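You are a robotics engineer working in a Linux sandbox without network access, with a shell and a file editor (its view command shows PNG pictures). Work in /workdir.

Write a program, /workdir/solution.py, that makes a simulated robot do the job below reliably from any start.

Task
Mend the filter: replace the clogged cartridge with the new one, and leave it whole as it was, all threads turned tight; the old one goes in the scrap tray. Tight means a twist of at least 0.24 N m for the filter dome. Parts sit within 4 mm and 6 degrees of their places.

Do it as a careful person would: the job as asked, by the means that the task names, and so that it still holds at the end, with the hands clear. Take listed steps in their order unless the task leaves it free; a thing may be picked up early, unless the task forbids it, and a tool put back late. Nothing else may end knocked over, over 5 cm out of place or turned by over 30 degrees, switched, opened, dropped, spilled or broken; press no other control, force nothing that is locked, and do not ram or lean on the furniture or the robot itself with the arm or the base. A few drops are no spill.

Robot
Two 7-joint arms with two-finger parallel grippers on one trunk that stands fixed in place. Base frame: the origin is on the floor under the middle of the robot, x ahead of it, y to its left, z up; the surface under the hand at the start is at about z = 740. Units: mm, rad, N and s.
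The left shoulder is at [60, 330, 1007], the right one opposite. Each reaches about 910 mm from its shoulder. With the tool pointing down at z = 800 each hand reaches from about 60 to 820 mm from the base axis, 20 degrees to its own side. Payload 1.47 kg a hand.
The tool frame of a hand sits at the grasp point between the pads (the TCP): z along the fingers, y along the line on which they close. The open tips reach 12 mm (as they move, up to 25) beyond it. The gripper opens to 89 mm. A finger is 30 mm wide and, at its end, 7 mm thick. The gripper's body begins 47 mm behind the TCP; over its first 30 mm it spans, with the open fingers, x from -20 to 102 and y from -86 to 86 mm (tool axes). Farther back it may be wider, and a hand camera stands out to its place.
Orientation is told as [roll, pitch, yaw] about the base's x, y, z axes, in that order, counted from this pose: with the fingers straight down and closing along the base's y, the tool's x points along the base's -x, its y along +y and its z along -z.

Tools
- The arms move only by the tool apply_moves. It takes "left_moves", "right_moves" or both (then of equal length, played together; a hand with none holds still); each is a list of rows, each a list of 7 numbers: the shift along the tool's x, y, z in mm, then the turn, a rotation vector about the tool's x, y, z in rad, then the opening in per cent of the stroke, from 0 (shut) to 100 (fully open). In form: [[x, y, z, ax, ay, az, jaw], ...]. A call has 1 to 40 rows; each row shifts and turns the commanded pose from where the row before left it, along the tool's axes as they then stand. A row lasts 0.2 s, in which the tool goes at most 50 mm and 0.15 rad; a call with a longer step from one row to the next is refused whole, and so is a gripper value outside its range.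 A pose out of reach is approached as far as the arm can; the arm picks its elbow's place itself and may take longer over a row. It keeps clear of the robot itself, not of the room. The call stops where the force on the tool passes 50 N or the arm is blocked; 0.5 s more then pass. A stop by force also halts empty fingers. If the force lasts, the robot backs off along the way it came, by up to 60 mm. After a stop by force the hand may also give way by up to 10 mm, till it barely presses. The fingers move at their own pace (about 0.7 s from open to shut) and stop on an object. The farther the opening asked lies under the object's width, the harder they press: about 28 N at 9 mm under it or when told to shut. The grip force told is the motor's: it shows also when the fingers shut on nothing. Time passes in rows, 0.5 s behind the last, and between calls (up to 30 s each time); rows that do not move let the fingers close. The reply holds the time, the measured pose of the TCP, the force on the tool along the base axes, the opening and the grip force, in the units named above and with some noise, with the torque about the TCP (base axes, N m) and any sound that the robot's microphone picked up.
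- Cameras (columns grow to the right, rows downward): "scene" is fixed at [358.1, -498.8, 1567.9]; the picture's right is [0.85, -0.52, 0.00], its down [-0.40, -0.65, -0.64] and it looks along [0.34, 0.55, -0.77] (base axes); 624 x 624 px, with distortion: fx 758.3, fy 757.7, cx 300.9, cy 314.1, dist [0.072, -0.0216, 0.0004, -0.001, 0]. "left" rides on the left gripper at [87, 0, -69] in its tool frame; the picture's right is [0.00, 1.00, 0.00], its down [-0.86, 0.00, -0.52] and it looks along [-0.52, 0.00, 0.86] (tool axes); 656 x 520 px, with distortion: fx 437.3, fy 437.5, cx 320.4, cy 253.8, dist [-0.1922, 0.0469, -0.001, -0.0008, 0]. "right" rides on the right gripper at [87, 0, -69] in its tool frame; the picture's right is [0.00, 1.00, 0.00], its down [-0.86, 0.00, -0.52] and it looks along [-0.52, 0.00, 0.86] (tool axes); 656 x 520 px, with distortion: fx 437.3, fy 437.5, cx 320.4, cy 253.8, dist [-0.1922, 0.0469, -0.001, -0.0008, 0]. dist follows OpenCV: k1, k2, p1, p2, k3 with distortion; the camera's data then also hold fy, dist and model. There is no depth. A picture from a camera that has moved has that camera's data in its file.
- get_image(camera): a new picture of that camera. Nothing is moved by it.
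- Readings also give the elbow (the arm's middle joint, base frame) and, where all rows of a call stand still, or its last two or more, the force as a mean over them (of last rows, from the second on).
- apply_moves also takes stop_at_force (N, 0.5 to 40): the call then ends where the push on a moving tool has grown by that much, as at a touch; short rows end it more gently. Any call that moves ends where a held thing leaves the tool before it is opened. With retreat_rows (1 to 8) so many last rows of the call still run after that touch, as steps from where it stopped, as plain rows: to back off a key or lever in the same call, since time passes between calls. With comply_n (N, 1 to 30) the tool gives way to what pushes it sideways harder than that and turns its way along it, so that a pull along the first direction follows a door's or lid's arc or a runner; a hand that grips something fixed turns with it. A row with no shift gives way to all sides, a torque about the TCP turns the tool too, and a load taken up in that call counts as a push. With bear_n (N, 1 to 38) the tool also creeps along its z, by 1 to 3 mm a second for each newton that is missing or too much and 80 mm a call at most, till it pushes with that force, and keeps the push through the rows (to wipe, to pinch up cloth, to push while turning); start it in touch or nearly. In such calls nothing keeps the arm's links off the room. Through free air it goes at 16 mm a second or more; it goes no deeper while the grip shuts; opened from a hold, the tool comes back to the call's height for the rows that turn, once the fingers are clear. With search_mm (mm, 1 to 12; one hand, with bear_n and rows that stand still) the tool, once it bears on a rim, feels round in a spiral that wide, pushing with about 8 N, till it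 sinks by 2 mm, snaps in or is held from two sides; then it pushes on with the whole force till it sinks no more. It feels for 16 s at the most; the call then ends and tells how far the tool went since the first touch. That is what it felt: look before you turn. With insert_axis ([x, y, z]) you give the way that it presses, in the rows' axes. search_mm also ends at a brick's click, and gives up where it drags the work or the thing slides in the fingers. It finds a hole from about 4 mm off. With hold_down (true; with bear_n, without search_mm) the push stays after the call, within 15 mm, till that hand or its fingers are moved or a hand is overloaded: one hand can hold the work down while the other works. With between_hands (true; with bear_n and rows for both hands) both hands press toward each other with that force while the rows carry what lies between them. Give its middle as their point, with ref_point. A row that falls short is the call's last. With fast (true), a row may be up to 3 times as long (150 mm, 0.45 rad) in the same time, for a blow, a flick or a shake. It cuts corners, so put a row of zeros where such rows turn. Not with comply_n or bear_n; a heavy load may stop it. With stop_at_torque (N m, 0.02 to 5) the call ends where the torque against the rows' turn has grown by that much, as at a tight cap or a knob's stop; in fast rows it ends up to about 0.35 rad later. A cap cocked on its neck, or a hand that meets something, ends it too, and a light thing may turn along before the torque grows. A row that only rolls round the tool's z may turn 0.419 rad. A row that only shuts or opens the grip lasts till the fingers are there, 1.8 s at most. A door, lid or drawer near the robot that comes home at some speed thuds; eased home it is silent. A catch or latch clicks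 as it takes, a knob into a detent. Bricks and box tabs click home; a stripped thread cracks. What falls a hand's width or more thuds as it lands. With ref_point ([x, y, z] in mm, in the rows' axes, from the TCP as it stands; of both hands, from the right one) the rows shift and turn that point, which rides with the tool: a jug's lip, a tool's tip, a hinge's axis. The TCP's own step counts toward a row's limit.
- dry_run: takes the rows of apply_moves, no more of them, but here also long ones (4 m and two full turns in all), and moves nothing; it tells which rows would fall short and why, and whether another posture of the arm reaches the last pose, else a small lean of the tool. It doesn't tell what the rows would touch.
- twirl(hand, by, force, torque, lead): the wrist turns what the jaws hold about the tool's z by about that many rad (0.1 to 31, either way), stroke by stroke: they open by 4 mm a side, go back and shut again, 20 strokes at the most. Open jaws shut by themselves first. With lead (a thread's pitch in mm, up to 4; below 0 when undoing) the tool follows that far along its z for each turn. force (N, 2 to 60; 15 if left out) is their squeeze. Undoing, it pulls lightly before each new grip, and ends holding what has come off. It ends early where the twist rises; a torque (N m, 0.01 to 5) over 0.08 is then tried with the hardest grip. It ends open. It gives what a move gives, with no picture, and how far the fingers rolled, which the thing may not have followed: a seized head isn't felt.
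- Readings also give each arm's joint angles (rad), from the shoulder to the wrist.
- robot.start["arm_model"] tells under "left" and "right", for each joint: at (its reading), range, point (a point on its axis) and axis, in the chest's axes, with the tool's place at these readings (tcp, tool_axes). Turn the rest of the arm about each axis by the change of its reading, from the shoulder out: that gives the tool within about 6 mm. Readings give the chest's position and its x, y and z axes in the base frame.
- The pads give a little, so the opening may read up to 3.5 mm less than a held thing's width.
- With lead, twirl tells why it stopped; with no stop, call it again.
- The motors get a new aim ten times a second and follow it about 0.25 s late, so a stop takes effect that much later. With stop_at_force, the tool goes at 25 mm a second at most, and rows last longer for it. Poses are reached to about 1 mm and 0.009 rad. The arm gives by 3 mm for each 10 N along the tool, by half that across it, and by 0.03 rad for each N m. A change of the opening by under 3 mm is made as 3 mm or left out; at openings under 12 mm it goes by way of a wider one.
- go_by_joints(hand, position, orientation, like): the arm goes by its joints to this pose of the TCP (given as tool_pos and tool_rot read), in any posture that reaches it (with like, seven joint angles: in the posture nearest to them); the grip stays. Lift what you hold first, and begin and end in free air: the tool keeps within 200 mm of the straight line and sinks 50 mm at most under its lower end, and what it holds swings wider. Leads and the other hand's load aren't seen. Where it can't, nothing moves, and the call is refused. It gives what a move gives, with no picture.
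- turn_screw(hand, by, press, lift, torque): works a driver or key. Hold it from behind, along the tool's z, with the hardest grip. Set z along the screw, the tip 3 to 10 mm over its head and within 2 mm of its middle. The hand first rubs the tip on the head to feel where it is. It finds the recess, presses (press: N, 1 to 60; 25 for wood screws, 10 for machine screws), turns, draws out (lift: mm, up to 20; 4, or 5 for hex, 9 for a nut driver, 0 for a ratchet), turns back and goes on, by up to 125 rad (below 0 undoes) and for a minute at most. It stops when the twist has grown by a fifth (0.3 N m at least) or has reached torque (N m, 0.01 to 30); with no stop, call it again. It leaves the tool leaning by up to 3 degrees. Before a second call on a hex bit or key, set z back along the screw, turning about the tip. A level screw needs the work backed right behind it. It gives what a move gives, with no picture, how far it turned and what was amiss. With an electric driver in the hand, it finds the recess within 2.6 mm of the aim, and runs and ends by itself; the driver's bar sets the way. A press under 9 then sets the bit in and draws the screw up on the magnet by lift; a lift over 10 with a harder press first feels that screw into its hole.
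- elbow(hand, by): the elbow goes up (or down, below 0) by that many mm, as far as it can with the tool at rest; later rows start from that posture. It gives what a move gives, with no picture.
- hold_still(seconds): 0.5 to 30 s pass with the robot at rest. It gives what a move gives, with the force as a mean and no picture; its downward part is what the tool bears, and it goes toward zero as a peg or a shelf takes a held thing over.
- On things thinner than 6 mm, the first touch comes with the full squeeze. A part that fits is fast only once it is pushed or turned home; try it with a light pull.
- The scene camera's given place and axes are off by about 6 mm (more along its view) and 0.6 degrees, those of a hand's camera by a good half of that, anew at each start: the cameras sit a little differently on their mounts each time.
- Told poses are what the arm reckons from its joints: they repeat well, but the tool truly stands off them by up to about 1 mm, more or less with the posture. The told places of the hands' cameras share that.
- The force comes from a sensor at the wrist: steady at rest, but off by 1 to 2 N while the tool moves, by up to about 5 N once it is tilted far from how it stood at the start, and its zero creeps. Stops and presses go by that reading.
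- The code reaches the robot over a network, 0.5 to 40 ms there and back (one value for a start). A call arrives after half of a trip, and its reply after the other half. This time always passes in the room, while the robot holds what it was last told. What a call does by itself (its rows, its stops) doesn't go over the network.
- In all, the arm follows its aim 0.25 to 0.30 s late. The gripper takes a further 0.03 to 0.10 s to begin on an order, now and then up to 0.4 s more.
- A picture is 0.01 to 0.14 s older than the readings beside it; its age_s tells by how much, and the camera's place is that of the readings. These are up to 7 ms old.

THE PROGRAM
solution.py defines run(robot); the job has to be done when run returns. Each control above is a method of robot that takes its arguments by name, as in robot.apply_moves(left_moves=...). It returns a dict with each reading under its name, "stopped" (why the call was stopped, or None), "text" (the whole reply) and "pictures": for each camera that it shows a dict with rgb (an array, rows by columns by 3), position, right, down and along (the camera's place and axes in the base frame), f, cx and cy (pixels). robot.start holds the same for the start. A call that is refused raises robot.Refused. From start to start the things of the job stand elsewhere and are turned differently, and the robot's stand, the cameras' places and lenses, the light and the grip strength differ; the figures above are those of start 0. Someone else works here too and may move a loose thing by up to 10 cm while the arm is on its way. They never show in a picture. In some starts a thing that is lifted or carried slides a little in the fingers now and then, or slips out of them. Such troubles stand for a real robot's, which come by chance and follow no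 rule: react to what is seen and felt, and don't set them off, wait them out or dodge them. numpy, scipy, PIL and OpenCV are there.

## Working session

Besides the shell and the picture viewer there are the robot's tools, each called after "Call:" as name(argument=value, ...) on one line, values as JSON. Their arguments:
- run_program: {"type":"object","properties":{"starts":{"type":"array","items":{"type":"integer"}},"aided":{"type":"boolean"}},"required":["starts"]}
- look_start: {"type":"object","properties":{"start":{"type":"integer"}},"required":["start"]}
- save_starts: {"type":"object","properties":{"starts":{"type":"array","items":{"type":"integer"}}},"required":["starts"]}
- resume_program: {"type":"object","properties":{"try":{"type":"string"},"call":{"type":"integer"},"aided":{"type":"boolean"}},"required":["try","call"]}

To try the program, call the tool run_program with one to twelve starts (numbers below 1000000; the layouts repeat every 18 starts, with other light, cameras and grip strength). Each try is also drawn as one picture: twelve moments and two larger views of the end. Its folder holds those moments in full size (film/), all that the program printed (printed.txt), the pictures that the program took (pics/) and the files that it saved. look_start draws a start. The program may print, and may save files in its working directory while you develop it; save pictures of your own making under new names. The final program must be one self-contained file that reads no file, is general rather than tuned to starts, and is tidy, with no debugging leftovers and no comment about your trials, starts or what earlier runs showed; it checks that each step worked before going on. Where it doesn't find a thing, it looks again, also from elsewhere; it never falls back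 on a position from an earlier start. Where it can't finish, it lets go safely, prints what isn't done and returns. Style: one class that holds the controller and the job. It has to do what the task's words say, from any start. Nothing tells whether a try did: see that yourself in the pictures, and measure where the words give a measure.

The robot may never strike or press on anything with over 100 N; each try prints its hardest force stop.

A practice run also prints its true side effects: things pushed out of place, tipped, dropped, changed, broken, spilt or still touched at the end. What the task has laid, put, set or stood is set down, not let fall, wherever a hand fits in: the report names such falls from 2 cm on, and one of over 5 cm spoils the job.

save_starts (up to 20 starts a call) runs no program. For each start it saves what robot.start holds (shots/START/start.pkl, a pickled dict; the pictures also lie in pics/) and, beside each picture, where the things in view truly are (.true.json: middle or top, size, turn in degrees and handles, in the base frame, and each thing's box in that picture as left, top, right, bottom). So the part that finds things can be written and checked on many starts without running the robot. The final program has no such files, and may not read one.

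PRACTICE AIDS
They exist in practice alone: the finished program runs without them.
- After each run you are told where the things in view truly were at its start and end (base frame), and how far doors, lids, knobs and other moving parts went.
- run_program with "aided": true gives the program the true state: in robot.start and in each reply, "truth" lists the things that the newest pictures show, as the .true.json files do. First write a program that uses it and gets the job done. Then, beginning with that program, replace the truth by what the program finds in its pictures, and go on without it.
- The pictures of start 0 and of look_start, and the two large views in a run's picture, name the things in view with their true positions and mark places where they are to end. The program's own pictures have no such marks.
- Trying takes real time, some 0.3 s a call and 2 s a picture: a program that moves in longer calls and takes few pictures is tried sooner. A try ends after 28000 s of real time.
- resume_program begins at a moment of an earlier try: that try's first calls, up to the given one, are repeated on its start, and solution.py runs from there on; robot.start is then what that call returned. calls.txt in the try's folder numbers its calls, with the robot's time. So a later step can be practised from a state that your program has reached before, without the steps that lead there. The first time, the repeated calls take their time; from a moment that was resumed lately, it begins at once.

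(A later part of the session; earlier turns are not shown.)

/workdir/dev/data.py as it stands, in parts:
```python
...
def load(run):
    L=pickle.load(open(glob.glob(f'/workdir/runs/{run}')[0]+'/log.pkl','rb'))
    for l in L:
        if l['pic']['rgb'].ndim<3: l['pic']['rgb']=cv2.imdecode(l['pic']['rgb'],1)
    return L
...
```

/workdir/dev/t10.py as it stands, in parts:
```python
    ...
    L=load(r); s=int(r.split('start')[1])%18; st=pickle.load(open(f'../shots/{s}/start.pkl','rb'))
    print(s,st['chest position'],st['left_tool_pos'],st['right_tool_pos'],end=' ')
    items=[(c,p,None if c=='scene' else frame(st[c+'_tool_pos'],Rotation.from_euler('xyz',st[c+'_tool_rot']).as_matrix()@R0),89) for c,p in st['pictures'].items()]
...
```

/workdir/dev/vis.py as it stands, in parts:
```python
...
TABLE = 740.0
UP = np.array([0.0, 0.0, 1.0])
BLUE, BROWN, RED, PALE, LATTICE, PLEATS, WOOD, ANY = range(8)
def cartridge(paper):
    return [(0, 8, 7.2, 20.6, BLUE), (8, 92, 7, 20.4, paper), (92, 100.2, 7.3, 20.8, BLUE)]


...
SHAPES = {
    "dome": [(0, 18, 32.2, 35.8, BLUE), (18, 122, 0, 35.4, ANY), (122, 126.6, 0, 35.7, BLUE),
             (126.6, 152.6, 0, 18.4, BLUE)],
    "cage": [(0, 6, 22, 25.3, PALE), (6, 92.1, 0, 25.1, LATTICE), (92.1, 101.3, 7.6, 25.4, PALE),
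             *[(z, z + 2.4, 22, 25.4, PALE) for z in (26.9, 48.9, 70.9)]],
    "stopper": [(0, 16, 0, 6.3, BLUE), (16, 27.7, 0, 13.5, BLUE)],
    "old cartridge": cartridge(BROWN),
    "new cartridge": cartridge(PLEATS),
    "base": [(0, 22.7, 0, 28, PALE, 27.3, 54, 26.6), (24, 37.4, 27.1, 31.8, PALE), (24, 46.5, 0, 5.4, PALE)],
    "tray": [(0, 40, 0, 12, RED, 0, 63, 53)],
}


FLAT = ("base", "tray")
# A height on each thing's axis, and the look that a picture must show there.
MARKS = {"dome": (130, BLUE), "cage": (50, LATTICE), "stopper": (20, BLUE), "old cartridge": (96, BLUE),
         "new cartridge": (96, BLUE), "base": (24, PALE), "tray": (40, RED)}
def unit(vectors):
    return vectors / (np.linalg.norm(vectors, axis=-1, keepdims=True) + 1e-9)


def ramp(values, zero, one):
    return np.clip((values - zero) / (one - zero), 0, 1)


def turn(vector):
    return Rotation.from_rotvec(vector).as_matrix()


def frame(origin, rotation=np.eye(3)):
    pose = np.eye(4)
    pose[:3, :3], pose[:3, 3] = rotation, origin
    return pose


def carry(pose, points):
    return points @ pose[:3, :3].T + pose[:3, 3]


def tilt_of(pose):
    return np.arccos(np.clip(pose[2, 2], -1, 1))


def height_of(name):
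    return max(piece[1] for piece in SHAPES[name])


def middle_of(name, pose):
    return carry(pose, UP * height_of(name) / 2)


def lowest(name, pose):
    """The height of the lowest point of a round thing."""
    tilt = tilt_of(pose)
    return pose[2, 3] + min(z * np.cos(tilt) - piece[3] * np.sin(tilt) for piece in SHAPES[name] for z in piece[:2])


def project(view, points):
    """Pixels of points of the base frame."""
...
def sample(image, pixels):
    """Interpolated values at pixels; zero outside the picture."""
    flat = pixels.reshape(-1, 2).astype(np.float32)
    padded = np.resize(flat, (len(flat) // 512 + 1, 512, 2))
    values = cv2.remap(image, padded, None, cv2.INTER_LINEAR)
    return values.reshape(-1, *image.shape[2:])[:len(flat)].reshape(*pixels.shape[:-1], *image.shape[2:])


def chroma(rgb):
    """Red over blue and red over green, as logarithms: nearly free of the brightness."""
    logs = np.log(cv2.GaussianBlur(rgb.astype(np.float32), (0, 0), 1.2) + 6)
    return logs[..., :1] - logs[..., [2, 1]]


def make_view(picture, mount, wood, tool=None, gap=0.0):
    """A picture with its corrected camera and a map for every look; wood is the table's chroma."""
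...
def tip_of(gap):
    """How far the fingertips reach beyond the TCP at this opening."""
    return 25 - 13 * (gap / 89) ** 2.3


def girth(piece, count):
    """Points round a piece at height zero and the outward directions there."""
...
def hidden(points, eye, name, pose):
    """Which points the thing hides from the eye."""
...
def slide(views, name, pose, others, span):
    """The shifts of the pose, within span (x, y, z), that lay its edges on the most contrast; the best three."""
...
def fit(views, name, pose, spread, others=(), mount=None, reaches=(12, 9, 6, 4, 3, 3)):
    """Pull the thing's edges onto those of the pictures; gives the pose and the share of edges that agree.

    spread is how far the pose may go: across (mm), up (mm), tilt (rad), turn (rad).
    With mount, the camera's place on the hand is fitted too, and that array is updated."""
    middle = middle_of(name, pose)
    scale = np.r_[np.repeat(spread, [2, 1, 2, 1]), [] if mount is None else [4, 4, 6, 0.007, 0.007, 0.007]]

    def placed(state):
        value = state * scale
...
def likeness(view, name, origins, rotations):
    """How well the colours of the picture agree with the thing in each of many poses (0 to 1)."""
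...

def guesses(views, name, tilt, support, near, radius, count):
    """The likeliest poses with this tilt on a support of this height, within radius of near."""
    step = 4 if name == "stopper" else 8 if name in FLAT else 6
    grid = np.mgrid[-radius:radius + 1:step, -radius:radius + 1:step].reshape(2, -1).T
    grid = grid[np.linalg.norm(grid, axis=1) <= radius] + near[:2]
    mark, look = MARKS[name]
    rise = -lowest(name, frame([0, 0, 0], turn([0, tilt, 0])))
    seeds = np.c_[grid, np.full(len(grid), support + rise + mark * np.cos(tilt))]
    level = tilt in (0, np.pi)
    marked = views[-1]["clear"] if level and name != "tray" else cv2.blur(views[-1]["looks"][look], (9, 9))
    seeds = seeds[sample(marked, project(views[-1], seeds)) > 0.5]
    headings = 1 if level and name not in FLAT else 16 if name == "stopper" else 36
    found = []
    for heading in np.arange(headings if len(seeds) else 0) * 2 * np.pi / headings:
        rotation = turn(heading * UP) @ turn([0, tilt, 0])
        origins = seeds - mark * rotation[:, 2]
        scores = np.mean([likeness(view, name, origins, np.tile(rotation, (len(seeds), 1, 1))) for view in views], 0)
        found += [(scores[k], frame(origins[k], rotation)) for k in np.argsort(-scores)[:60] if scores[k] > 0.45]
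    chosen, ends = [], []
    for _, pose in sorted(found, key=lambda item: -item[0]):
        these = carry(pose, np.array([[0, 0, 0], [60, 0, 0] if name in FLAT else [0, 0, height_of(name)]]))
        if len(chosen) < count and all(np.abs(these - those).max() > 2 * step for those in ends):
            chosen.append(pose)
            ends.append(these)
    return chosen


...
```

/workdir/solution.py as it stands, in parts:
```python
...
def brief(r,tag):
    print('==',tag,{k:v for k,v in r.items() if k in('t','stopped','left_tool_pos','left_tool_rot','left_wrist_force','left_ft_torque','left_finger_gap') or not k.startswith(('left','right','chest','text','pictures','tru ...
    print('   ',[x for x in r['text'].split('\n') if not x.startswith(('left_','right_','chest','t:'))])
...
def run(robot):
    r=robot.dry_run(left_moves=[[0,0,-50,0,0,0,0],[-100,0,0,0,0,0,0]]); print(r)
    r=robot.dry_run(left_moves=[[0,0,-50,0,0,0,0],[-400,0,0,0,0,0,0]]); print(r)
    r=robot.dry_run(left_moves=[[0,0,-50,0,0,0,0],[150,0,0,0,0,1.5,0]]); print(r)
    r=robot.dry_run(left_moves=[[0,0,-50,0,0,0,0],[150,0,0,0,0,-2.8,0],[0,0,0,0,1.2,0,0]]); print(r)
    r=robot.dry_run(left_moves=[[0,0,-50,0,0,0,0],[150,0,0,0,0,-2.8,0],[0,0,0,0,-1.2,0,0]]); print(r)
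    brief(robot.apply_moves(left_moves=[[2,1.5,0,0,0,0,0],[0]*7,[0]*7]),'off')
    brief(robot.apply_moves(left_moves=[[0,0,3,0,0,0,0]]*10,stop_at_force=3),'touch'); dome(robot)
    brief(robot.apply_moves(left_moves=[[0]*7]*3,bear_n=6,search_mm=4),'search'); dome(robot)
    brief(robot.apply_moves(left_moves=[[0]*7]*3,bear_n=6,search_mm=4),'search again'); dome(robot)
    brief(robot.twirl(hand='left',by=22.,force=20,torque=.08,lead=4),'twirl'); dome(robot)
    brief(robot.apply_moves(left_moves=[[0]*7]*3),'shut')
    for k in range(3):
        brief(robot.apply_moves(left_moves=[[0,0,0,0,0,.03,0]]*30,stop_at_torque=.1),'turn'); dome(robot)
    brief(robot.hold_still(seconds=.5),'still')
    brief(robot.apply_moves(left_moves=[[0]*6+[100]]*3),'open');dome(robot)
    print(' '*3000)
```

```bash
cd /workdir/dev && python3 - <<'E'
s=open('vis.py').read()
s=s.replace('''    "tray": [(0, 40, 0, 12, RED, 0, 63, 53)],
}


FLAT''','''    "tray": [(0, 40, 0, 12, RED, 0, 63, 53)],
}
SPOUT = (0, 141, 0, 8, ANY, 117, 33, 0)
TWINS = {"old cartridge": "new cartridge", "new cartridge": "old cartridge"}
FLAT''')
s=s[:s.index('def guesses(')]+'''def guesses(views, name, tilt, support, places, others, count):
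    """The likeliest poses with this tilt on a support of this height, over the given places; with their likeness."""
    mark, look = MARKS[name]
    rise = -lowest(name, frame([0, 0, 0], turn([0, tilt, 0])))
    seeds = np.c_[places, np.full(len(places), support + rise + mark * np.cos(tilt))]
    level = tilt in (0, np.pi)
    marked = np.zeros(len(seeds))
    for view in views:
        shown = view["clear"] if level and name != "tray" else cv2.blur(view["looks"][look], (9, 9))
        visible = sample(shown, project(view, seeds)) > 0.5
        for other, place in others if name not in FLAT else ():
            visible[visible] = ~hidden(seeds[visible], view["camera"][:3, 3], other, place)
        marked += visible
    seeds = seeds[marked >= len(views) / 2]
    headings = 1 if level and name not in FLAT else 16 if name == "stopper" else 36
    found = []
    for heading in np.arange(headings if len(seeds) else 0) * 2 * np.pi / headings:
        rotation = turn(heading * UP) @ turn([0, tilt, 0])
        origins = seeds - mark * rotation[:, 2]
        scores = np.mean([likeness(view, name, origins, np.tile(rotation, (len(seeds), 1, 1))) for view in views], 0)
        found += [(scores[k], frame(origins[k], rotation)) for k in np.argsort(-scores)[:60] if scores[k] > 0.4]
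    chosen, ends = [], []
    for score, pose in sorted(found, key=lambda item: -item[0]):
        these = carry(pose, np.array([[0, 0, 0], [60, 0, 0] if name in FLAT else [0, 0, height_of(name)]]))
        if len(chosen) < count and all(np.abs(these - those).max() > 11 for those in ends):
            chosen.append((score, pose))
            ends.append(these)
    return chosen


def agreement(views, name, pose):
    """The thing's likeness in this pose; zero if it would lie in the table or looks more like its twin."""
    own, twin = (np.mean([likeness(view, kind, pose[None, :3, 3], pose[None, :3, :3]) for view in views])
                 for kind in (name, TWINS.get(name, name)))
    return own * (own >= twin) * ramp(lowest(name, pose), TABLE - 16, TABLE - 4)


def best_fit(views, name, poses, others):
    """Fit each of the poses; gives the best with its score (0 to 1)."""
    best = (None, 0.0)
    for guess in poses:
        pose, share = fit(views, name, guess, (8, 0.5, 0.002, 0.15) if name in FLAT else (8, 6, 0.2, 0.2), others)
        best = max(best, (pose, share * agreement(views, name, pose)), key=lambda item: item[1])
    return best


def track(views, name, pose, others):
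    """The pose near the expected one that fits best, or None. Height and tilt change only on clear evidence."""
    across = [pose, *slide(views, name, pose, others, (10.5, 10.5, 0))]
    tries = [(guess, (4, 0.2, 0.001, 0.08 if name in FLAT or tilt_of(pose) > 0.5 else 0.001), 0.1) for guess in across]
    if name not in FLAT:
        around = [pose, *slide(views, name, pose, others, (6, 6, 9))]
        tries += [(guess, (4, 4, tilt, tilt), bonus) for guess in around for tilt, bonus in ((0.001, 0.04), (0.1, 0))]
    fits = [(*fit(views, name, guess, spread, others, reaches=(7, 5, 4, 3, 3)), bonus)
            for guess, spread, bonus in tries]
    pose, share, _ = max(fits, key=lambda item: item[1] + item[2])
    return pose if share > 0.42 and agreement(views, name, pose) > 0.25 else None
'''
open('vis.py','w').write(s)
E
cat > job.py <<'E'
DOWN = np.diag([-1.0, 1.0, -1.0])
SIDES = {"left": 1, "right": -1}
OPEN = 88.8
WRIST = np.array([0, 0, -276.0])
REACH = 722
CELL = 5
GRID = np.stack(np.meshgrid(np.arange(150, 1000, CELL), np.arange(-700, 701, CELL), indexing="ij"), -1)

# The height of each part's foot when it is in place, in the order of the work.
SEATS = {"old cartridge": TABLE + 24, "new cartridge": TABLE + 24, "cage": TABLE + 26, "stopper": TABLE + 111,
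         "dome": TABLE + 24}
THREAD_START, THREAD_PITCH, TWIST = TABLE + 34, 4.0, 0.34
# The rims that a part's foot must pass on its way in: the thing that has the rim, and its height on that thing.
RIMS = {"new cartridge": [("base", 46.5)], "cage": [("new cartridge", 100.2), ("base", 37.4)],
        "stopper": [("cage", 98.2)], "dome": [("base", 37.4)]}
COVERS = {"old cartridge": ("cage", "dome"), "new cartridge": ("cage", "dome"), "cage": ("dome",), "stopper": ("dome",)}
# The TCP's height on the part's axis and the part's width there: taken from its top, its side and its foot.
GRIPS = {"dome": [(157.6, 37.6), (108, 71), (8, 71.6)], "cage": [(96, 50.5), (85, 50.5), (4, 50.5)],
         "stopper": [(42, 27), (29, 27), (-13, 12.6)], "old cartridge": [(98, 41), (82, 41), (2, 41)],
         "new cartridge": [(98, 41), (82, 41), (2, 41)]}
# How far the tool may pitch over the table, with its camera down and up.
PITCHES = (-0.46, 1.33)
NUDGES = [np.zeros(2)] + [radius * np.array([np.cos(angle), np.sin(angle)])
                          for radius in (1.2, 2.4) for angle in np.array([0, 3, 1, 4, 2, 5]) * np.pi / 3 + radius]


def swing_to(axis):
    """The rotation vector that takes the vertical to this axis."""
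    return unit(np.cross(UP, axis)) * np.arccos(np.clip(axis[2], -1, 1))


def pose_of(aim):
    """An aim is the TCP's place, the tool's swing from the vertical (2 numbers) and its unwrapped yaw."""
    return frame(aim[:3], turn([aim[3], aim[4], 0]) @ turn(aim[5] * UP) @ DOWN)


def aim_of(pose, near_yaw):
    swing = swing_to(-pose[:3, 2])
    rest = turn(-swing) @ pose[:3, :3] @ DOWN @ turn(-near_yaw * UP)
    return np.r_[pose[:3, 3], swing[:2], near_yaw + np.arctan2(rest[1, 0], rest[0, 0])]


def shifted(aim, shift):
    return aim + np.r_[shift, 0, 0, 0]


def backed(aim, distance):
    return shifted(aim, -distance * pose_of(aim)[:3, 2])


def between(start, goal, step, angle=0.13):
    """Evenly spaced aims after start, up to the goal."""
    change = goal - start
    count = int(np.ceil(max(np.linalg.norm(change[:3]) / step, np.linalg.norm(change[3:]) / angle, 1)))
    return [start + change * (k + 1) / count for k in range(count)]


def span(one, other):
    """The distance between points as seen from above."""
    return np.linalg.norm(one[..., :2] - other[..., :2], axis=-1)


def cells_of(points):
    return ((points[..., :2] - GRID[0, 0]) / CELL).round().astype(np.int32).clip(0, np.array(GRID.shape[:2]) - 1)


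def depth_of(mask):
    """For each cell of the grid, how far it lies inside the mask."""
    return CELL * cv2.distanceTransform(np.pad(mask, 1).astype(np.uint8), cv2.DIST_L2, 5)[1:-1, 1:-1]


def relief(name, pose):
    """The height of a thing's top over each cell of the grid; zero beside it."""
    heights = np.zeros(GRID.shape[:2], np.float32)
    for piece in SHAPES[name] + [SPOUT] * (name == "base"):
        points = carry(pose, np.vstack([girth(piece, 24)[0] + z * UP for z in piece[:2]]))
        layer = np.zeros_like(heights)
        cv2.fillConvexPoly(layer, cv2.convexHull(cells_of(points)[:, ::-1].copy()), float(points[:, 2].max()))
        heights = np.maximum(heights, layer)
    return heights


def hand_outline(gap):
    """Points on the fingers, the gripper's body, the camera and the wrist, in the tool's frame."""
    tip, half = tip_of(gap), gap / 2
    points = [(x, side * (half + y), z) for side in (-1, 1) for x in (-15, 0, 15)
              for y, z in ((1, tip), (7, tip), (16, -14))]
    points += [(x, y, -47) for x in (-20, 20) for y in np.linspace(-1, 1, 9) * max(half + 42, 70)]
    points += [(x, y, z) for x in (45, 75, 102) for y in (-30, 0, 30) for z in (-47, -90)]
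    points += [(*50 * out[:2], z) for out in girth((0,) * 5, 10)[1] for z in (-120, -170, -220, -280)]
    return np.array(points, float)


def part_outline(name):
    return np.vstack([girth(piece, 12)[0] * share + z * UP for piece in SHAPES[name] for share in (0.4, 1)
                      for z in np.linspace(piece[0], piece[1], 2 + int(piece[1] - piece[0]) // 25)])


def pitch_in(grip):
    """The angle of a held part in the hand: zero when held from its top, positive with its top to the camera."""
    return (np.arctan2(grip[0, 2], -grip[2, 2]) + 2.4) % (2 * np.pi) - 2.4


def can_stand(grip):
    return PITCHES[0] - 0.08 < pitch_in(grip) < PITCHES[1] + 0.08


class FilterMender:
    """Swaps the filter's cartridge. Each step is chosen from where the things were last seen to be.

    A step that goes wrong raises RuntimeError; the hand is then emptied and all things are looked at anew."""

    def __init__(self, robot):
        self.robot = robot
        self.readings = dict(robot.start)
        self.hand = "left"
        self.shoulders = {hand: np.add(robot.start["chest position"], [60, 330 * side, 0])
                          for hand, side in SIDES.items()}
        self.aims = {hand: self.measured_aim(hand) for hand in SIDES}
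        self.gaps = {hand: OPEN for hand in SIDES}
        self.mounts = {}
        self.woods = {}
        self.votes = np.zeros((2, *GRID.shape[:2]))
        self.low = np.zeros(GRID.shape[:2], bool)
        self.where, self.last_seen, self.doubted = {}, {}, []
        self.held = self.grip = self.width = self.view = None
        self.tight = False
        self.failures = 0

    # ---- The arms

    @property
    def aim(self):
        return self.aims[self.hand]

    def reading(self, name):
        return np.array(self.readings[f"{self.hand}_{name}"])

    def tool(self, hand=None):
        """The measured pose of a tool."""
        position, angles = (self.readings[f"{hand or self.hand}_tool_{name}"] for name in ("pos", "rot"))
        return frame(position, Rotation.from_euler("xyz", angles).as_matrix() @ DOWN)

    def bearing(self, point, hand=None):
        offset = point - self.shoulders[hand or self.hand]
        return np.arctan2(offset[1], offset[0])

    def yaw_at(self, point, twist=0.5):
        """The yaw at which the wrist's last joint stands this far from its end."""
        return self.bearing(point) + SIDES[self.hand] * twist

    def measured_aim(self, hand):
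        tool, twist = self.tool(hand), self.readings[f"{hand}_joint angles"][6] + 3.05
        return aim_of(tool, self.bearing(carry(tool, WRIST), hand) + SIDES[hand] * twist)

    def command(self, control, **arguments):
        """Call a control that moves the hand; gives the reason why it stopped, if any."""
        reply = getattr(self.robot, control)(**arguments)
        self.readings.update(reply)
        measured = self.measured_aim(self.hand)
        if np.abs(measured - self.aim)[3:].max() < 0.012:
            measured[3:] = self.aim[3:]
        self.aims[self.hand] = measured
        stop = reply["stopped"] or ""
        if self.held and ("left the tool" in stop or self.reading("finger_gap") < 0.7 * self.width):
            name = self.held
            self.note_drop()
            raise RuntimeError(f"the {name} slipped out of the fingers")
        return stop

    def rows(self, start, aims):
        rows, jaw = [], min(100.0, 100 * self.gaps[self.hand] / OPEN)
        for before, after in zip([start, *aims], aims):
            change = np.linalg.inv(pose_of(before)) @ pose_of(after)
            rows.append([*change[:3, 3].tolist(), *Rotation.from_matrix(change[:3, :3]).as_rotvec().tolist(), jaw])
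        return rows

    def move(self, *goals, step=30, angle=0.13, **limits):
        """Move straight through the goals; gives True if one of the limits ended the move."""
        aims = [aim for start, goal in zip([self.aim, *goals], goals) for aim in between(start, goal, step, angle)]
        aims += [] if limits else [goals[-1]] * 2
        for first in range(0, len(aims), 40):
            batch = aims[first:first + 40]
            rows = self.rows(self.aim if not first else shifted(aims[first - 1], 0 * UP), batch)
            self.aims[self.hand] = batch[-1]
            stop = self.command("apply_moves", **{f"{self.hand}_moves": rows}, **limits)
            if stop and limits and "passed its limit" not in stop and "blocked" not in stop:
                return True
            miss = self.aim - batch[-1]
            if stop or np.linalg.norm(miss[:3]) > 10 or np.linalg.norm(miss[3:]) > 0.08:
                raise RuntimeError(f"the {self.hand} arm did not get there ({stop or 'out of reach'})")
        return False

    def set_gap(self, gap):
        self.gaps[self.hand] = min(gap, OPEN)
        self.move(self.aim)

    def feel_to(self, goal, force=3, step=3):
        """Move slowly till the goal or a touch; gives how far short of the goal the hand is."""
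        self.move(goal, step=step, stop_at_force=force)
        return np.linalg.norm((self.aim - goal)[:3])

    def trim(self, local, point):
        """Bring a point of the tool's frame exactly to a point of the room."""
        for _ in range(3):
            miss = point - carry(self.tool(), local)
            if np.linalg.norm(miss[:2]) < 0.45 and abs(miss[2]) < 1:
                break
            self.move(shifted(self.aim, 0.8 * miss))

    def stretch(self, aim):
        return np.linalg.norm(carry(pose_of(aim), WRIST) - self.shoulders[self.hand])

    def leaned(self, aim):
        """The aim, leaning toward the shoulder about the held part's foot as far as the arm's reach demands."""
        pose = pose_of(aim)
        pivot = carry(pose, self.grip[:3, 3]) if self.held else aim[:3]
        axis = unit(np.cross(pivot - self.shoulders[self.hand], UP))
        for lean in np.arange(0, 0.6, 0.01):
            result = aim_of(frame(pivot, turn(lean * axis)) @ frame(-pivot) @ pose, aim[5])
            if self.stretch(result) <= REACH:
                break
        return result

    # ---- Finding a clear way

    def free(self):
        """The cells that the pictures showed as bare table."""
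        return self.votes[1] >= np.maximum(1, 0.4 * self.votes[0])

    def unknown(self):
        """How deep each cell lies under things that are not of the job, or behind them."""
        return depth_of(~self.free() & ~self.low & (GRID[..., 0] > 330))

    def terrain(self, without=None):
        """The height to keep above, for each cell. An unknown thing is taken to be as steep as the leaflet."""
        unknown = self.unknown()
        heights = TABLE + np.minimum(8 * ~self.free() + 25 * (unknown > 0) + 2.8 * unknown, 270).astype(np.float32)
        moving = [name for one in (without, self.held) if one for name in (one, *self.riders(one))]
        for name, pose in self.where.items():
            if name not in moving:
                heights = np.maximum(heights, relief(name, pose))
        return cv2.dilate(heights, cv2.getStructuringElement(cv2.MORPH_ELLIPSE, (5, 5)))

    def outline(self, gap=None):
        if self.held:
            return np.vstack([hand_outline(self.width), carry(self.grip, part_outline(self.held))])
        return hand_outline(gap or OPEN)

    @staticmethod
    def headroom(aims, outline, terrain):
        """How far the outline stays above the terrain at each aim."""
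        points = np.array([carry(pose_of(aim), outline) for aim in aims])
        cells = cells_of(points)
        return (points[..., 2] - terrain[cells[..., 0], cells[..., 1]]).min(1)

    def travel(self, goal, step=30):
        """Go to the goal, or as near above it as is clear, on the lowest of several routes."""
        terrain, outline, start = self.terrain(), self.outline(), self.aim
        aside = unit(np.cross((goal - start)[:3], UP))
        routes = []
        for detour in (0, -80, 80, -160, 160) if self.held and span(start, goal) > 60 else (0,):
            via = shifted((start + goal) / 2, detour * aside)
            path = np.array([start, *between(start, via, 25), *between(via, goal, 25)])
            needed = np.maximum(path[:, 2] - self.headroom(path, outline, terrain) + 16, min(start[2], goal[2]))
            needed[[0, -1]] = np.maximum(needed[[0, -1]], path[[0, -1], 2])
            path[:, 2] = cv2.dilate(np.minimum(np.maximum.accumulate(needed),
                                               np.maximum.accumulate(needed[::-1])[::-1]), np.ones(3)).ravel()
            awkward = max(self.stretch(aim) for aim in path) > REACH + 60 or via[0] < 330 * (detour != 0)
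            cost = path[:, 2].mean() + 0.2 * abs(detour) + 200 * awkward
            routes.append((cost, [*path, np.r_[goal[:2], needed[-1], goal[3:]]]))
        self.move(*map(self.leaned, min(routes, key=lambda route: route[0])[1]), step=step)

    def choose(self, aims, costs):
        """The index of the cheapest aim that suits the arm."""
        costs = np.array(costs, float)
        for index, aim in enumerate(aims):
            twist = SIDES[self.hand] * (aim[5] - self.bearing(carry(pose_of(aim), WRIST)))
            stretch = self.stretch(aim)
            costs[index] += (2 * abs(twist - 0.5) + 200 * max(0, 0.1 - twist, twist - 5.7)
                             + max(0, stretch - REACH) + 0.3 * max(0, 430 - stretch))
        order = np.argsort(costs + np.random.default_rng(self.failures).uniform(0, min(self.failures, 4), len(costs)))
        for index in order[:10]:
            over = self.leaned(shifted(aims[index], 40 * UP))
            rows = self.rows(self.aim, between(self.aim, over, 100, 0.4) + [self.leaned(aims[index])])
            if "fall short" not in self.robot.dry_run(**{f"{self.hand}_moves": rows})["text"]:
                return index
        return order[0]

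    def yaws(self, point):
        return [self.yaw_at(point, twist) for twist in np.arange(0.5, 5.8, 0.3)]

    def reaches(self, hand, points, limit=690):
        """Whether points are in the hand's reach and not far over on the other hand's side."""
        middle = self.where["base"][1, 3] if "base" in self.where else 0
        return (span(points, self.shoulders[hand]) < limit) & (SIDES[hand] * (points[..., 1] - middle) > -150)

    def hand_for(self, point, wanted="left"):
        nearest = min(SIDES, key=lambda hand: span(point, self.shoulders[hand]))
        return next((hand for hand in (wanted, *SIDES) if self.reaches(hand, point)), nearest)

    def use(self, hand, point):
        """Make this the working hand, after taking the other one out of its way to the point."""
        self.hand = "right" if hand == "left" else "left"
        side = SIDES[self.hand]
        if side * (self.aim[1] - point[1]) < 320 or self.aim[2] < 1000:
            rest = np.array([470, side * max(side * point[1] + 340, side * self.aim[1]), 1030])
            self.travel(np.r_[rest, 0, 0, self.yaw_at(rest, 0.8)])
        self.hand = hand

    # ---- Seeing

    def view_of(self, camera, picture):
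        hand = () if camera == "scene" else (self.tool(camera), self.readings[f"{camera}_finger_gap"])
        if camera not in self.woods:
            view = make_view(picture, np.eye(4), 0, *hand)
            pixels = project(view, np.dstack([GRID, np.full(GRID.shape[:2], TABLE)])[36:110, 70:210])
            self.woods[camera] = np.median(sample(chroma(picture["rgb"]), pixels[sample(view["clear"], pixels) > 0.9]), 0)
        return make_view(picture, self.mounts.get(camera, np.eye(4)), self.woods[camera], *hand)

    def look(self, camera=None):
        camera = camera or self.hand
        self.readings.update(self.robot.get_image(camera=camera))
        if self.held:
            self.update(self.held, self.tool() @ self.grip)
        self.view = self.view_of(camera, self.readings["pictures"][camera])
        return self.view

    def chart(self, views):
        """Note which cells these views show, and which of them as bare table."""
        for view in views:
            pixels = project(view, np.dstack([GRID, np.full(GRID.shape[:2], TABLE)]))
            shown = sample(view["clear"], pixels) > 0.9
            self.votes += [shown, shown & (sample(view["looks"][WOOD], pixels) > 0.6)]

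    def others(self, name):
        return [(other, pose) for other, pose in self.where.items() if other != name]

    def riders(self, name):
        """The things that go along when this one moves."""
        if name == "base":
            return [part for part in SEATS if part != self.held and self.on_axis(part)]
        if name == "cage" and {"cage", "stopper"} <= set(self.where):
            in_hole = np.linalg.norm(self.where["stopper"][:3, 3] - carry(self.where["cage"], 88 * UP)) < 12
            return ["stopper"] * bool(in_hole)
        return []

    def update(self, name, pose):
        if name in self.where:
            for rider in self.riders(name):
                self.where[rider] = pose @ np.linalg.inv(self.where[name]) @ self.where[rider]
        self.where[name] = pose
        if name in FLAT:
            self.low |= depth_of(relief(name, pose) == 0) < 25

    def forget(self, name):
        for one in [name, *self.riders(name)] if name in self.where else ():
            self.last_seen[one] = middle_of(one, self.where.pop(one))

    def settled(self, name, pose):
        """The pose, set plumb and on its support if it is nearly so. A cartridge is the same either way up."""
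        if name in TWINS and tilt_of(pose) > np.pi / 2:
            pose = pose @ frame(height_of(name) * UP, turn([np.pi, 0, 0]))
        if name in FLAT or tilt_of(pose) > 0.07:
            return pose
        foot = middle_of(name, pose) - UP * height_of(name) / 2
        support = min((TABLE, TABLE + 4, SEATS[name]), key=lambda height: abs(height - foot[2]))
        return frame(np.r_[foot[:2], support if abs(support - foot[2]) < 2 else foot[2]])

    def sees(self, name):
        """Whether the newest view shows the thing where it is expected; if so its pose is refined."""
        pose = track([self.view], name, self.where[name], self.others(name))
        if pose is not None:
            self.update(name, pose)
        return pose is not None

    def confirm(self, name):
        if not self.sees(name):
            raise RuntimeError(f"the {name} is not where it was")

    def rests(self, name):
        """The ways in which a thing may have come to rest: its tilt and the height of its lowest point."""
        if name in FLAT:
            return [(0, TABLE)]
        if name == "stopper":
            tops = [self.where[part][2, 3] + 101 for part in ("cage", *TWINS)
                    if part in self.where and tilt_of(self.where[part]) < 0.2]
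            return ([(tilt, top) for tilt in (0, 1.15, 1.57, np.pi) for top in (TABLE + 1, TABLE + 23, *tops)]
                    + [(tilt, top - depth) for tilt, depth in ((0, 16), (0, 6), (0.4, 8)) for top in tops])
        tilts = (0, 0.6, 1.25, 1.57) + (1.85, np.pi) * (name not in TWINS)
        return ([(tilt, TABLE + 1) for tilt in tilts] + [(tilt, TABLE + 24) for tilt in (0, 0.3, 1.57)]
                + [(0, TABLE + height) for height in (36, 48, 75, 100, 125)])

    def candidates(self, views, name, rests, allowed):
        places = GRID[allowed & (self.unknown() < 80)]
        found = [item for rest in rests for item in guesses(views, name, *rest, places, self.others(name), 6)]
        return [pose for _, pose in sorted(found, key=lambda item: -item[0])[:36]]

    def inspect(self, name):
        """Close views of the thing from several sides."""
        pose = self.where[name]
        point = np.r_[middle_of(name, pose)[:2], max(relief(name, pose).max() + 45, TABLE + 170)]
        outward = unit(np.r_[(point - self.shoulders[self.hand])[:2], 0])
        views = []
        for back, lean, twist in ((60, 0.3, 0.5), (10, 0, 2.7), (10, 0, 1.6), (10, 0, 0.5)):
            swing = lean * np.cross(outward, UP)[:2]
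            self.travel(np.r_[point - back * outward + 60 * lean * UP, swing, self.yaw_at(point, twist)])
            views.append(self.look())
        return views

    def calibrate(self, views, name, poses):
        """Fit the camera's place on the hand together with the pose of a standing thing."""
        for guess in poses[:3]:
            mount = np.eye(4)
            pose, share = fit(views, name, guess, (20, 0.3, 0.002, 0.1 if name in FLAT else 1e-4), mount=mount,
                              reaches=(45, 40, 32, 25, 20, 16, 12, 9, 6, 4, 3, 3))
            if share > 0.5 and np.linalg.norm(mount[:3, 3]) < 25:
                self.mounts[self.hand] = mount
                return [pose]
        return []

    def lookouts(self, name):
        """Wide views to search in: from over the thing's last place, the fixed camera and a tour of the table."""
        middle = self.where["base"][1, 3] if "base" in self.where else 0
        tour = [np.array([x, middle + y, TABLE]) for y in (0, 280, -280) for x in (420, 600)]
        for point in [self.last_seen[name]] * (name in self.last_seen) + [None, *tour, None]:
            if point is not None:
                self.use(self.hand_for(point), point)
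                self.travel(np.r_[point[:2] - [40, 0], 1020, 0, 0, self.yaw_at(point)])
            yield self.look("scene" if point is None else None)

    def locate(self, name, rests=None, hand=None):
        """Search for a thing and measure it from close by; gives the close views, or None if it isn't found."""
        rests = rests or self.rests(name)
        known, low = dict(self.where), self.low.copy()
        allowed = np.ones(GRID.shape[:2], bool)
        for view in self.lookouts(name):
            for _ in range(2):
                rough, score = best_fit([view], name, self.candidates([view], name, rests, allowed), self.others(name))
                if score < 0.13:
                    break
                point = middle_of(name, rough)
                self.update(name, rough)
                self.use(hand or self.hand_for(point), point)
                views = self.inspect(name)
                poses = self.candidates(views, name, rests, span(GRID, point) < 120)
                if self.hand not in self.mounts:
                    poses = self.calibrate(views, name, poses)
                pose, score = best_fit(views, name, poses, self.others(name))
                if score > 0.27:
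                    pose = self.settled(name, pose)
                    refined = track(views, name, pose, self.others(name))
                    self.update(name, pose if refined is None else self.settled(name, refined))
                    return views
                self.where, self.low = dict(known), low.copy()
                allowed &= span(GRID, carry(rough, MARKS[name][0] * UP)) > 45
        return None

    def check(self, name):
        """Make sure of a thing's place with a close look, and search for it if it isn't there."""
        if name == "stopper" and name not in self.where and "cage" in self.where:
            self.where[name] = self.where["cage"] @ frame(85 * UP)
        if self.covered(name):
            return
        if name in self.where:
            point = middle_of(name, self.where[name])
            self.use(self.hand_for(point), point)
            self.travel(np.r_[point[:2], point[2] + (150 if name in FLAT else 100), 0, 0, self.yaw_at(point)])
            self.look()
            if self.sees(name):
                return
            self.last_seen[name] = point
            if name not in FLAT:
                self.forget(name)
        self.locate(name)

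    # ---- The state of the filter

    def on_axis(self, name):
        return ({name, "base"} <= set(self.where) and tilt_of(self.where[name]) < 0.35
                and span(self.where[name][:3, 3], self.where["base"][:3, 3]) < 12)

    def covered(self, name):
        return self.on_axis(name) and any(self.on_axis(cover) for cover in COVERS.get(name, ()))

    def done(self, name):
        """Whether the part is where it belongs; the dome once it has entered its thread."""
        if name not in self.where:
            return False
        pose = self.where[name]
        if name == "old cartridge":
            inside = carry(np.linalg.inv(self.where["tray"]), middle_of(name, pose))
            return bool((np.abs(inside[:2]) < [60, 50]).all() and lowest(name, pose) < TABLE + 10)
        top = THREAD_START + 1.9 if name == "dome" else SEATS[name] + 2.5
        return self.on_axis(name) and tilt_of(pose) < 0.12 and pose[2, 3] < top

    def in_the_way(self, name):
        if name not in self.where or name in self.riders("cage"):
            return False
        return span(middle_of(name, self.where[name]), self.where["base"][:3, 3]) < 70

    # ---- Handling

    def grasps(self, name):
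        """Ways to take the part: aim, width, and a cost for the regrips that it leads to and for a shallow hold."""
        ends = [np.eye(4)] + [frame(height_of(name) * UP, turn([np.pi, 0, 0]))] * (name in TWINS)
        for pose in (self.where[name] @ end for end in ends):
            tilt, heading = tilt_of(pose), np.arctan2(pose[1, 2], pose[0, 2])
            if np.sin(tilt) < 0.08:
                sides = [(yaw, np.pi * (tilt > 1)) for yaw in self.yaws(pose[:3, 3])]
            else:
                sides = [(heading + k * np.pi, tilt if k % 2 else -tilt) for k in range(-3, 4)]
            for yaw, slant in sides:
                for pitch in (-slant, *np.linspace(PITCHES[0], 0.3, 7)):
                    angle = slant + pitch
                    way = 0 if angle == 0 else 1 if 0.85 < abs(angle) < 1.9 else 2 if 2.3 < angle < 2.9 else None
                    if way is None or not PITCHES[0] <= pitch < 0.8 or way == 2 and name in TWINS:
                        continue
                    height, width = GRIPS[name][way]
                    aim = aim_of(frame(carry(pose, height * UP), turn(yaw * UP) @ turn([0, pitch, 0]) @ DOWN), yaw)
                    tips = carry(pose_of(aim), hand_outline(width))[:, 2].min()
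                    back = max(0, lowest(name, pose) + 2 - tips) / np.cos(pitch)
                    regrips = (way > 0) + (not PITCHES[0] < angle < PITCHES[1])
                    yield backed(aim, back), width, 60 * regrips + back + 20 * max(0, min(angle, 1.4) - 1.15)

    def reach_for(self, name, aim, width):
        """Bring the open fingers round the part, checking on the way that it is still there."""
        local = carry(np.linalg.inv(self.where[name]), aim[:3])
        for stage in (backed(aim, 45), aim):
            if stage is aim:
                self.gaps[self.hand] = min(OPEN, width + 20)
                if self.feel_to(self.leaned(np.r_[carry(self.where[name], local), aim[3:]]), force=6, step=8) > 6:
                    raise RuntimeError(f"the fingers met something on the way to the {name}")
            else:
                self.travel(stage)
            self.look()
            if self.on_axis(name):
                self.sees("base")
            if not self.sees(name) and stage is not aim:
                raise RuntimeError(f"the {name} is not where it was")
        self.trim(np.zeros(3), carry(self.where[name], local))

    def grasp(self, name):
        """Take hold of the part; gives its pose in the tool's frame and its width."""
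        aims, widths, costs = zip(*self.grasps(name))
        terrain = self.terrain(without=name)
        clashes = [max(0, -self.headroom([aim], hand_outline(width + 20), terrain)[0])
                   for aim, width in zip(aims, widths)]
        best = self.choose(aims, np.add(costs, 4 * np.array(clashes)))
        self.reach_for(name, aims[best], widths[best])
        self.set_gap(0)
        if abs(self.reading("finger_gap") - widths[best]) > 5:
            raise RuntimeError(f"the fingers missed the {name}")
        if name in TWINS and pitch_in(np.linalg.inv(self.tool()) @ self.where[name]) < -0.8:
            self.where[name] = self.where[name] @ frame(height_of(name) * UP, turn([np.pi, 0, 0]))
        grip = np.linalg.inv(self.tool()) @ self.where[name]
        axis = unit(grip[:3, 2] * [1, 0, 1])
        return frame(grip[:3, 3] * [1, 0, 1], np.transpose([np.cross([0, 1, 0], axis), [0, 1, 0], axis])), widths[best]

    def unscrew(self):
        for _ in range(4):
            stop = self.command("twirl", hand=self.hand, by=-25.0, force=20, torque=0.8, lead=-THREAD_PITCH)
            if "come off" in stop:
                return
        raise RuntimeError("the dome does not come off its thread")

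    def check_grip(self):
        """Measure the held part's pose in the hand, in case it has slid or turned."""
        self.look()
        for angle in (0, 0.15, -0.15, 0.3, -0.3, 0.5, -0.5):
            self.update(self.held, self.tool() @ frame([0, 0, 0], turn([0, angle, 0])) @ self.grip)
            if self.sees(self.held):
                self.grip = np.linalg.inv(self.tool()) @ self.where[self.held]
                return
        self.update(self.held, self.tool() @ self.grip)

    def note_drop(self):
        """Forget the part that fell. If it was the cage, the fingers may have caught the stopper in it."""
        caught = "stopper" in self.riders(self.held) and abs(self.reading("finger_gap") - 27) < 4
        self.update(self.held, self.tool() @ self.grip)
        self.forget(self.held)
        self.held = None
        self.robot.hold_still(seconds=4)
        if caught:
            self.look()
            poses = [self.tool() @ frame(depth * UP, DOWN) for depth in (18, 27, 36, 45)]
            pose, score = best_fit([self.view], "stopper", poses, [])
            self.held, self.width = "stopper", 27
            self.grip = np.linalg.inv(self.tool()) @ (pose if score > 0.3 else poses[2])
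            self.update("stopper", self.tool() @ self.grip)

    def fetch(self, name, hand="left"):
        """Pick the part up; gives True if this hand now holds it fit for use. If not, it is parked for a new grip."""
        point = middle_of(name, self.where[name])
        self.use(self.hand_for(point, hand), point)
        threaded = name == "dome" and self.done(name)
        self.tight = False
        grip, width = self.grasp(name)
        if threaded:
            self.unscrew()
        self.held, self.grip, self.width = name, grip, width
        if self.feel_to(shifted(self.aim, 12 * UP), force=7, step=4) > 4:
            self.held = None
            raise RuntimeError(f"the {name} is stuck")
        self.travel(shifted(self.aim, 10 * UP), step=14)
        self.check_grip()
        usable = can_stand(self.grip) if name == "stopper" else abs(pitch_in(self.grip)) < 0.25
        if self.hand != hand or not usable:
            self.park(hand)
        return self.held is not None

    def placing(self, point, yaw):
        """The aim that stands the held part on the point, or lays it there if it is held the wrong way up."""
        swing = swing_to(DOWN @ self.grip[:3, 2])
        if not can_stand(self.grip):
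            swing -= unit(swing) * np.pi / 2
        rotation = turn(yaw * UP) @ turn(-swing) @ DOWN
        part = frame([0, 0, 0], rotation) @ self.grip
        return aim_of(frame(point - np.r_[middle_of(self.held, part)[:2], lowest(self.held, part)], rotation), yaw)

    def bring(self, points, costs):
        """Carry the held part to just over the best of the points, and give that point."""
        options = [(point, yaw, cost) for point, cost in zip(points, costs) for yaw in self.yaws(point)]
        aims = [self.placing(point, yaw) for point, yaw, _ in options]
        clashes = -np.minimum(self.headroom(aims, hand_outline(self.width + 20), self.terrain()), 0)
        best = self.choose(aims, [cost + 4 * clash for (_, _, cost), clash in zip(options, clashes)])
        self.travel(aims[best])
        self.check_grip()
        return options[best][0]

    def set_down(self, point):
        goal = self.leaned(self.placing(point, self.aim[5]))
        self.move(np.r_[goal[:2], self.aim[2], goal[3:]])
        for force in (3, 4):
            self.feel_to(shifted(goal, -8 * UP), force)
            if carry(self.tool(), self.outline())[:, 2].min() < point[2] + 6:
                return self.release()
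        self.votes[0, span(GRID, point) < 30] += 100
        raise RuntimeError(f"something is in the way under the {self.held}")

    def release(self):
        """Let go, back off and see that the part stays."""
        name = self.held
        self.update(name, self.settled(name, self.tool() @ self.grip))
        self.held = None
        self.set_gap(self.width + 20)
        self.move(self.leaned(backed(self.aim, 45)), step=15)
        self.set_gap(OPEN)
        self.look()
        self.doubted += [one for one in (name, *self.riders(name)) if not self.sees(one)]

    def park(self, next_hand="left"):
        """Set the held part on a free spot of the table that the next hand to take it can reach."""
        room = depth_of(self.terrain() <= TABLE)
        here = carry(self.tool(), self.grip[:3, 3])
        cost = 0.1 * span(GRID, here) + 1.5 * np.maximum(0, 100 - room) + 0.5 * np.maximum(0, 380 - GRID[..., 0])
        for hand in (self.hand, next_hand):
            cost += 500 * ~self.reaches(hand, GRID, 610)
        points, costs = [], []
        for _ in range(4):
            cell = np.unravel_index(np.argmin(cost), cost.shape)
            points.append(np.r_[GRID[cell], TABLE])
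            costs.append(cost[cell])
            cost[span(GRID, points[-1]) < 80] = np.inf
        self.set_down(self.bring(points, costs))

    # ---- The steps of the job

    def survey(self):
        """Find the tray, the filter and the new cartridge; the first two also serve to calibrate the hands' cameras."""
        if not self.votes.any():
            self.chart([self.view_of(camera, picture) for camera, picture in self.robot.start["pictures"].items()])
        for name, hand, support in (("tray", "right", TABLE), ("dome", "left", SEATS["dome"]), ("base", "left", TABLE),
                                    ("new cartridge", "left", TABLE + 4)):
            if name in self.where:
                continue
            views = self.locate(name, [(0, support)], hand)
            if views is None:
                raise RuntimeError(f"the {name} is not to be seen")
            self.chart(views)
            if name == "dome":
                axis = self.where[name][:3, 3]
                self.last_seen["base"] = axis
                poses = self.candidates(views, "base", [(0, TABLE)], span(GRID, axis) < 6)
                pose, score = best_fit(views, "base", poses, self.others("base"))
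                if score > 0.27:
                    self.update("base", pose)
        self.low |= span(GRID, self.where["new cartridge"][:3, 3]) < 75
        for name in ("old cartridge", "cage", "stopper"):
            self.where[name] = frame(np.r_[self.where["dome"][:2, 3], SEATS[name]])

    def clear_away(self, name):
        if self.fetch(name):
            self.park()

    def scrap(self, name):
        if self.fetch(name, "right"):
            self.bring([carry(self.where["tray"], 4 * UP)], [0])
            self.confirm("tray")
            self.set_down(carry(self.where["tray"], 4 * UP))

    def mount(self, name):
        """Fetch the part and lower it over each of its rims, trying a little aside where it catches."""
        if not self.fetch(name):
            return
        rims = RIMS[name]
        self.bring([carry(self.where[rims[0][0]], rims[0][1] * UP)], [0])
        self.confirm("base")
        if rims[0][0] != "base":
            self.sees(rims[0][0])
        points = [carry(self.where[owner], height * UP) for owner, height in rims]
        for rim, bottom in zip(points, [point[2] + 5 for point in points[1:]] + [SEATS[name] - 4]):
            for nudge in NUDGES:
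                above = rim + np.r_[nudge, 6]
                if self.feel_to(self.leaned(self.placing(above, self.aim[5])), force=5, step=6) > 4:
                    raise RuntimeError(f"the {name} met something on its way in")
                self.trim(self.grip[:3, 3], above)
                self.feel_to(shifted(self.aim, (bottom - above[2]) * UP))
                if carry(self.tool(), self.grip[:3, 3])[2] < rim[2] - 1.8:
                    break
            else:
                raise RuntimeError(f"the {name} does not go in")
        self.release()

    def twist(self):
        return self.reading("ft_torque")[2]

    def tighten(self):
        """Screw the dome down in long strokes, then tighten it in small steps till the twist is enough."""
        knob = carry(self.where["dome"], GRIPS["dome"][0][0] * UP)
        self.use("left", knob)
        start = np.r_[knob, 0, 0, self.yaw_at(knob, 4.6)]
        self.reach_for("dome", start, GRIPS["dome"][0][1])
        start[:3], idle = self.aim[:3], (self.reading("wrist_force")[2], self.twist())
        for _ in range(6):
            self.set_gap(0)
            stroke = np.array([0, 0, -4 * THREAD_PITCH / (2 * np.pi), 0, 0, -4])
            seated = self.move(start + stroke, angle=0.1, stop_at_torque=0.12)
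            blocked = self.reading("wrist_force")[2] - idle[0] > 5
            start[2] += stroke[2] * (start[5] - self.aim[5]) / 4
            self.set_gap(GRIPS["dome"][0][1] + 16)
            self.move(start)
            if seated or blocked:
                break
        twists = [0, 0, 0]
        if seated:
            self.set_gap(0)
            while twists[-1] < TWIST and len(twists) < 20 and (twists[-1] < 0.1 or twists[-1] > twists[-3] + 0.01):
                self.move(start - [0, 0, 0, 0, 0, 0.04 * (len(twists) - 2)])
                twists.append(self.twist() - idle[1])
        self.set_gap(OPEN)
        self.move(self.leaned(np.r_[start[:2], start[2] + 40, 0, 0, self.yaw_at(knob)]))
        self.update("dome", frame(start[:3] - GRIPS["dome"][0][0] * UP))
        self.look()
        self.sees("base")
        self.confirm("dome")
        self.tight = max(twists) > 0.28 and self.where["dome"][2, 3] < SEATS["dome"] + 2
        if not self.tight:
            raise RuntimeError("the dome is not screwed tight")

    def next_step(self):
        """The step that the state of things calls for, with its arguments; None when the job is done."""
        if not self.last_seen.keys() | self.where.keys() >= set(SHAPES):
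            return self.survey,
        if self.doubted:
            return self.check, self.doubted.pop(0)
        order = list(SEATS)
        due = next((name for name in order if not self.done(name)), None)
        if due is None:
            return None if self.tight else (self.tighten,)
        for name in reversed(order[order.index(due) + 1:]):
            if self.in_the_way(name):
                return self.clear_away, name
        if due not in self.where:
            self.failures += 2
            return self.check, due
        return self.scrap if due == "old cartridge" else self.mount, due

    def recover(self):
        """Empty the hand, take it up, and have all things that may have moved looked at again."""
        for _ in range(3):
            try:
                if self.held:
                    self.move(self.leaned(shifted(self.aim, 10 * UP)))
                    self.park()
            except (RuntimeError, self.robot.Refused) as problem:
                print("Could not set the part aside:", problem)
        if self.held:
            self.feel_to(np.r_[self.aim[:2], TABLE, self.aim[3:]])
            self.release()
        if self.gaps[self.hand] < OPEN:
            self.set_gap(max(self.gaps[self.hand], self.reading("finger_gap") + 20))
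            self.move(self.leaned(backed(self.aim, 45)), step=15)
            self.set_gap(OPEN)
        if "base" in self.where:
            scrapping = ["old cartridge", "tray"] * (not self.done("old cartridge"))
            self.doubted = ["base", "dome", "cage", "stopper", "new cartridge", *scrapping]

    def withdraw(self):
        for self.hand in SIDES:
            if self.aim[2] < 1000 or self.hand == "left":
                rest = np.array([430, self.aim[1] + 60 * SIDES[self.hand], 1050])
                self.travel(np.r_[rest, 0, 0, self.yaw_at(rest, 0.8)])

    def work(self):
        troubled = False
        for _ in range(150):
            try:
                if troubled:
                    self.recover()
                    troubled = False
                step = self.next_step() if self.failures < 14 else None
                if step is None:
                    break
                step[0](*step[1:])
            except (RuntimeError, self.robot.Refused) as problem:
                print("Trouble:", problem)
                self.failures += 1
                troubled = self.failures < 17
        try:
            self.withdraw()
        except (RuntimeError, self.robot.Refused) as problem:
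            print("Could not withdraw:", problem)
        undone = [f"the {name} is not in its place" for name in SEATS if not self.done(name)]
        undone += ["the dome is not tight"] * (not self.tight)
        print("Not done: " + "; ".join(undone) if undone else "The filter is mended.")


def run(robot):
    FilterMender(robot).work()
E
cat > devtail.py <<'E'


# ======== dev only ========
import pickle, time, traceback, os
DEV = __DEV__
NM = {'dome': 'filter dome', 'cage': 'cartridge cage', 'stopper': 'sealing stopper', 'old cartridge': 'clogged cartridge', 'new cartridge': 'new cartridge', 'tray': 'scrap tray', 'base': 'water filter'}
class Spy:
    def __init__(s, robot):
        s.r = robot; s.start = robot.start; s.Refused = robot.Refused; s.n = 0; s.truth = {}; s.seen = set(); s.t = 0
    def __getattr__(s, k):
        def f(**kw):
            rep = getattr(s.r, k)(**kw); s.n += 1; s.t = rep.get('t', s.t)
            if k == 'get_image':
                s.seen = set()
                for t in rep.get('truth') or []: s.truth[t['name']] = t; s.seen.add(t['name'])
            x = [l for l in rep['text'].split('\n') if not l.startswith(('left_', 'right_', 'chest', 't:', 'left joints', 'right joints', 'every row', 'stops so', 'hardest press')) and 'changed by as much' not in l and k != 'get_image']
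            if x: print('      [%d %s]' % (s.n, k), ' | '.join(x)[:260])
            return rep
        return f
_track, _best_fit = track, best_fit
LAST = {}
def track(views, name, pose, others):
    global fit
    f0 = fit; shares = []
    def f(*a, **k):
        r = f0(*a, **k); shares.append(r[1]); return r
    fit = f
    try: r = _track(views, name, pose, others)
    finally: fit = f0
    LAST['share'] = 'sh %.2f/%.2f ag %.2f' % (max(shares[:4]), max(shares), agreement(views, name, pose if r is None else r))
    return r
def best_fit(views, name, poses, others):
    t = time.time(); p, q = _best_fit(views, name, poses, others)
    print('    best_fit', name, len(views), 'views', len(poses), 'poses', 'q %.2f' % q, None if p is None else (middle_of(name, p).round().tolist(), round(np.degrees(tilt_of(p)))), '%.1fs' % (time.time() - t))
    return p, q
def r1(x): return np.round(x, 1).tolist()
class Dev(FilterMender):
    def __init__(s, robot):
        super().__init__(robot); s.log = []; s.step = ''; s.drops = list(DEV.get('drops', {}).get(DEV.get('key', lambda st: 0)(robot.start), [])); s.states = {}
    def say(s, *a): print('%4d %5.0f' % (s.robot.n, s.robot.t), *a)
    def err(s, name):
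        t = s.robot.truth.get(NM[name])
        if NM[name] not in s.robot.seen or name not in s.where: return ''
        p = s.where[name]
        m = carry(p, np.array([46.2, 8.5, 70])) if name == 'base' else middle_of(name, p)
        return 'ERR %s tilt %d/%d' % (r1(m - t['centre']), round(np.degrees(tilt_of(p))), t['tilt'])
    def look(s, camera=None):
        v = super().look(camera); c = camera or s.hand; p = dict(s.readings['pictures'][c]); p['rgb'] = cv2.imencode('.png', p['rgb'])[1]
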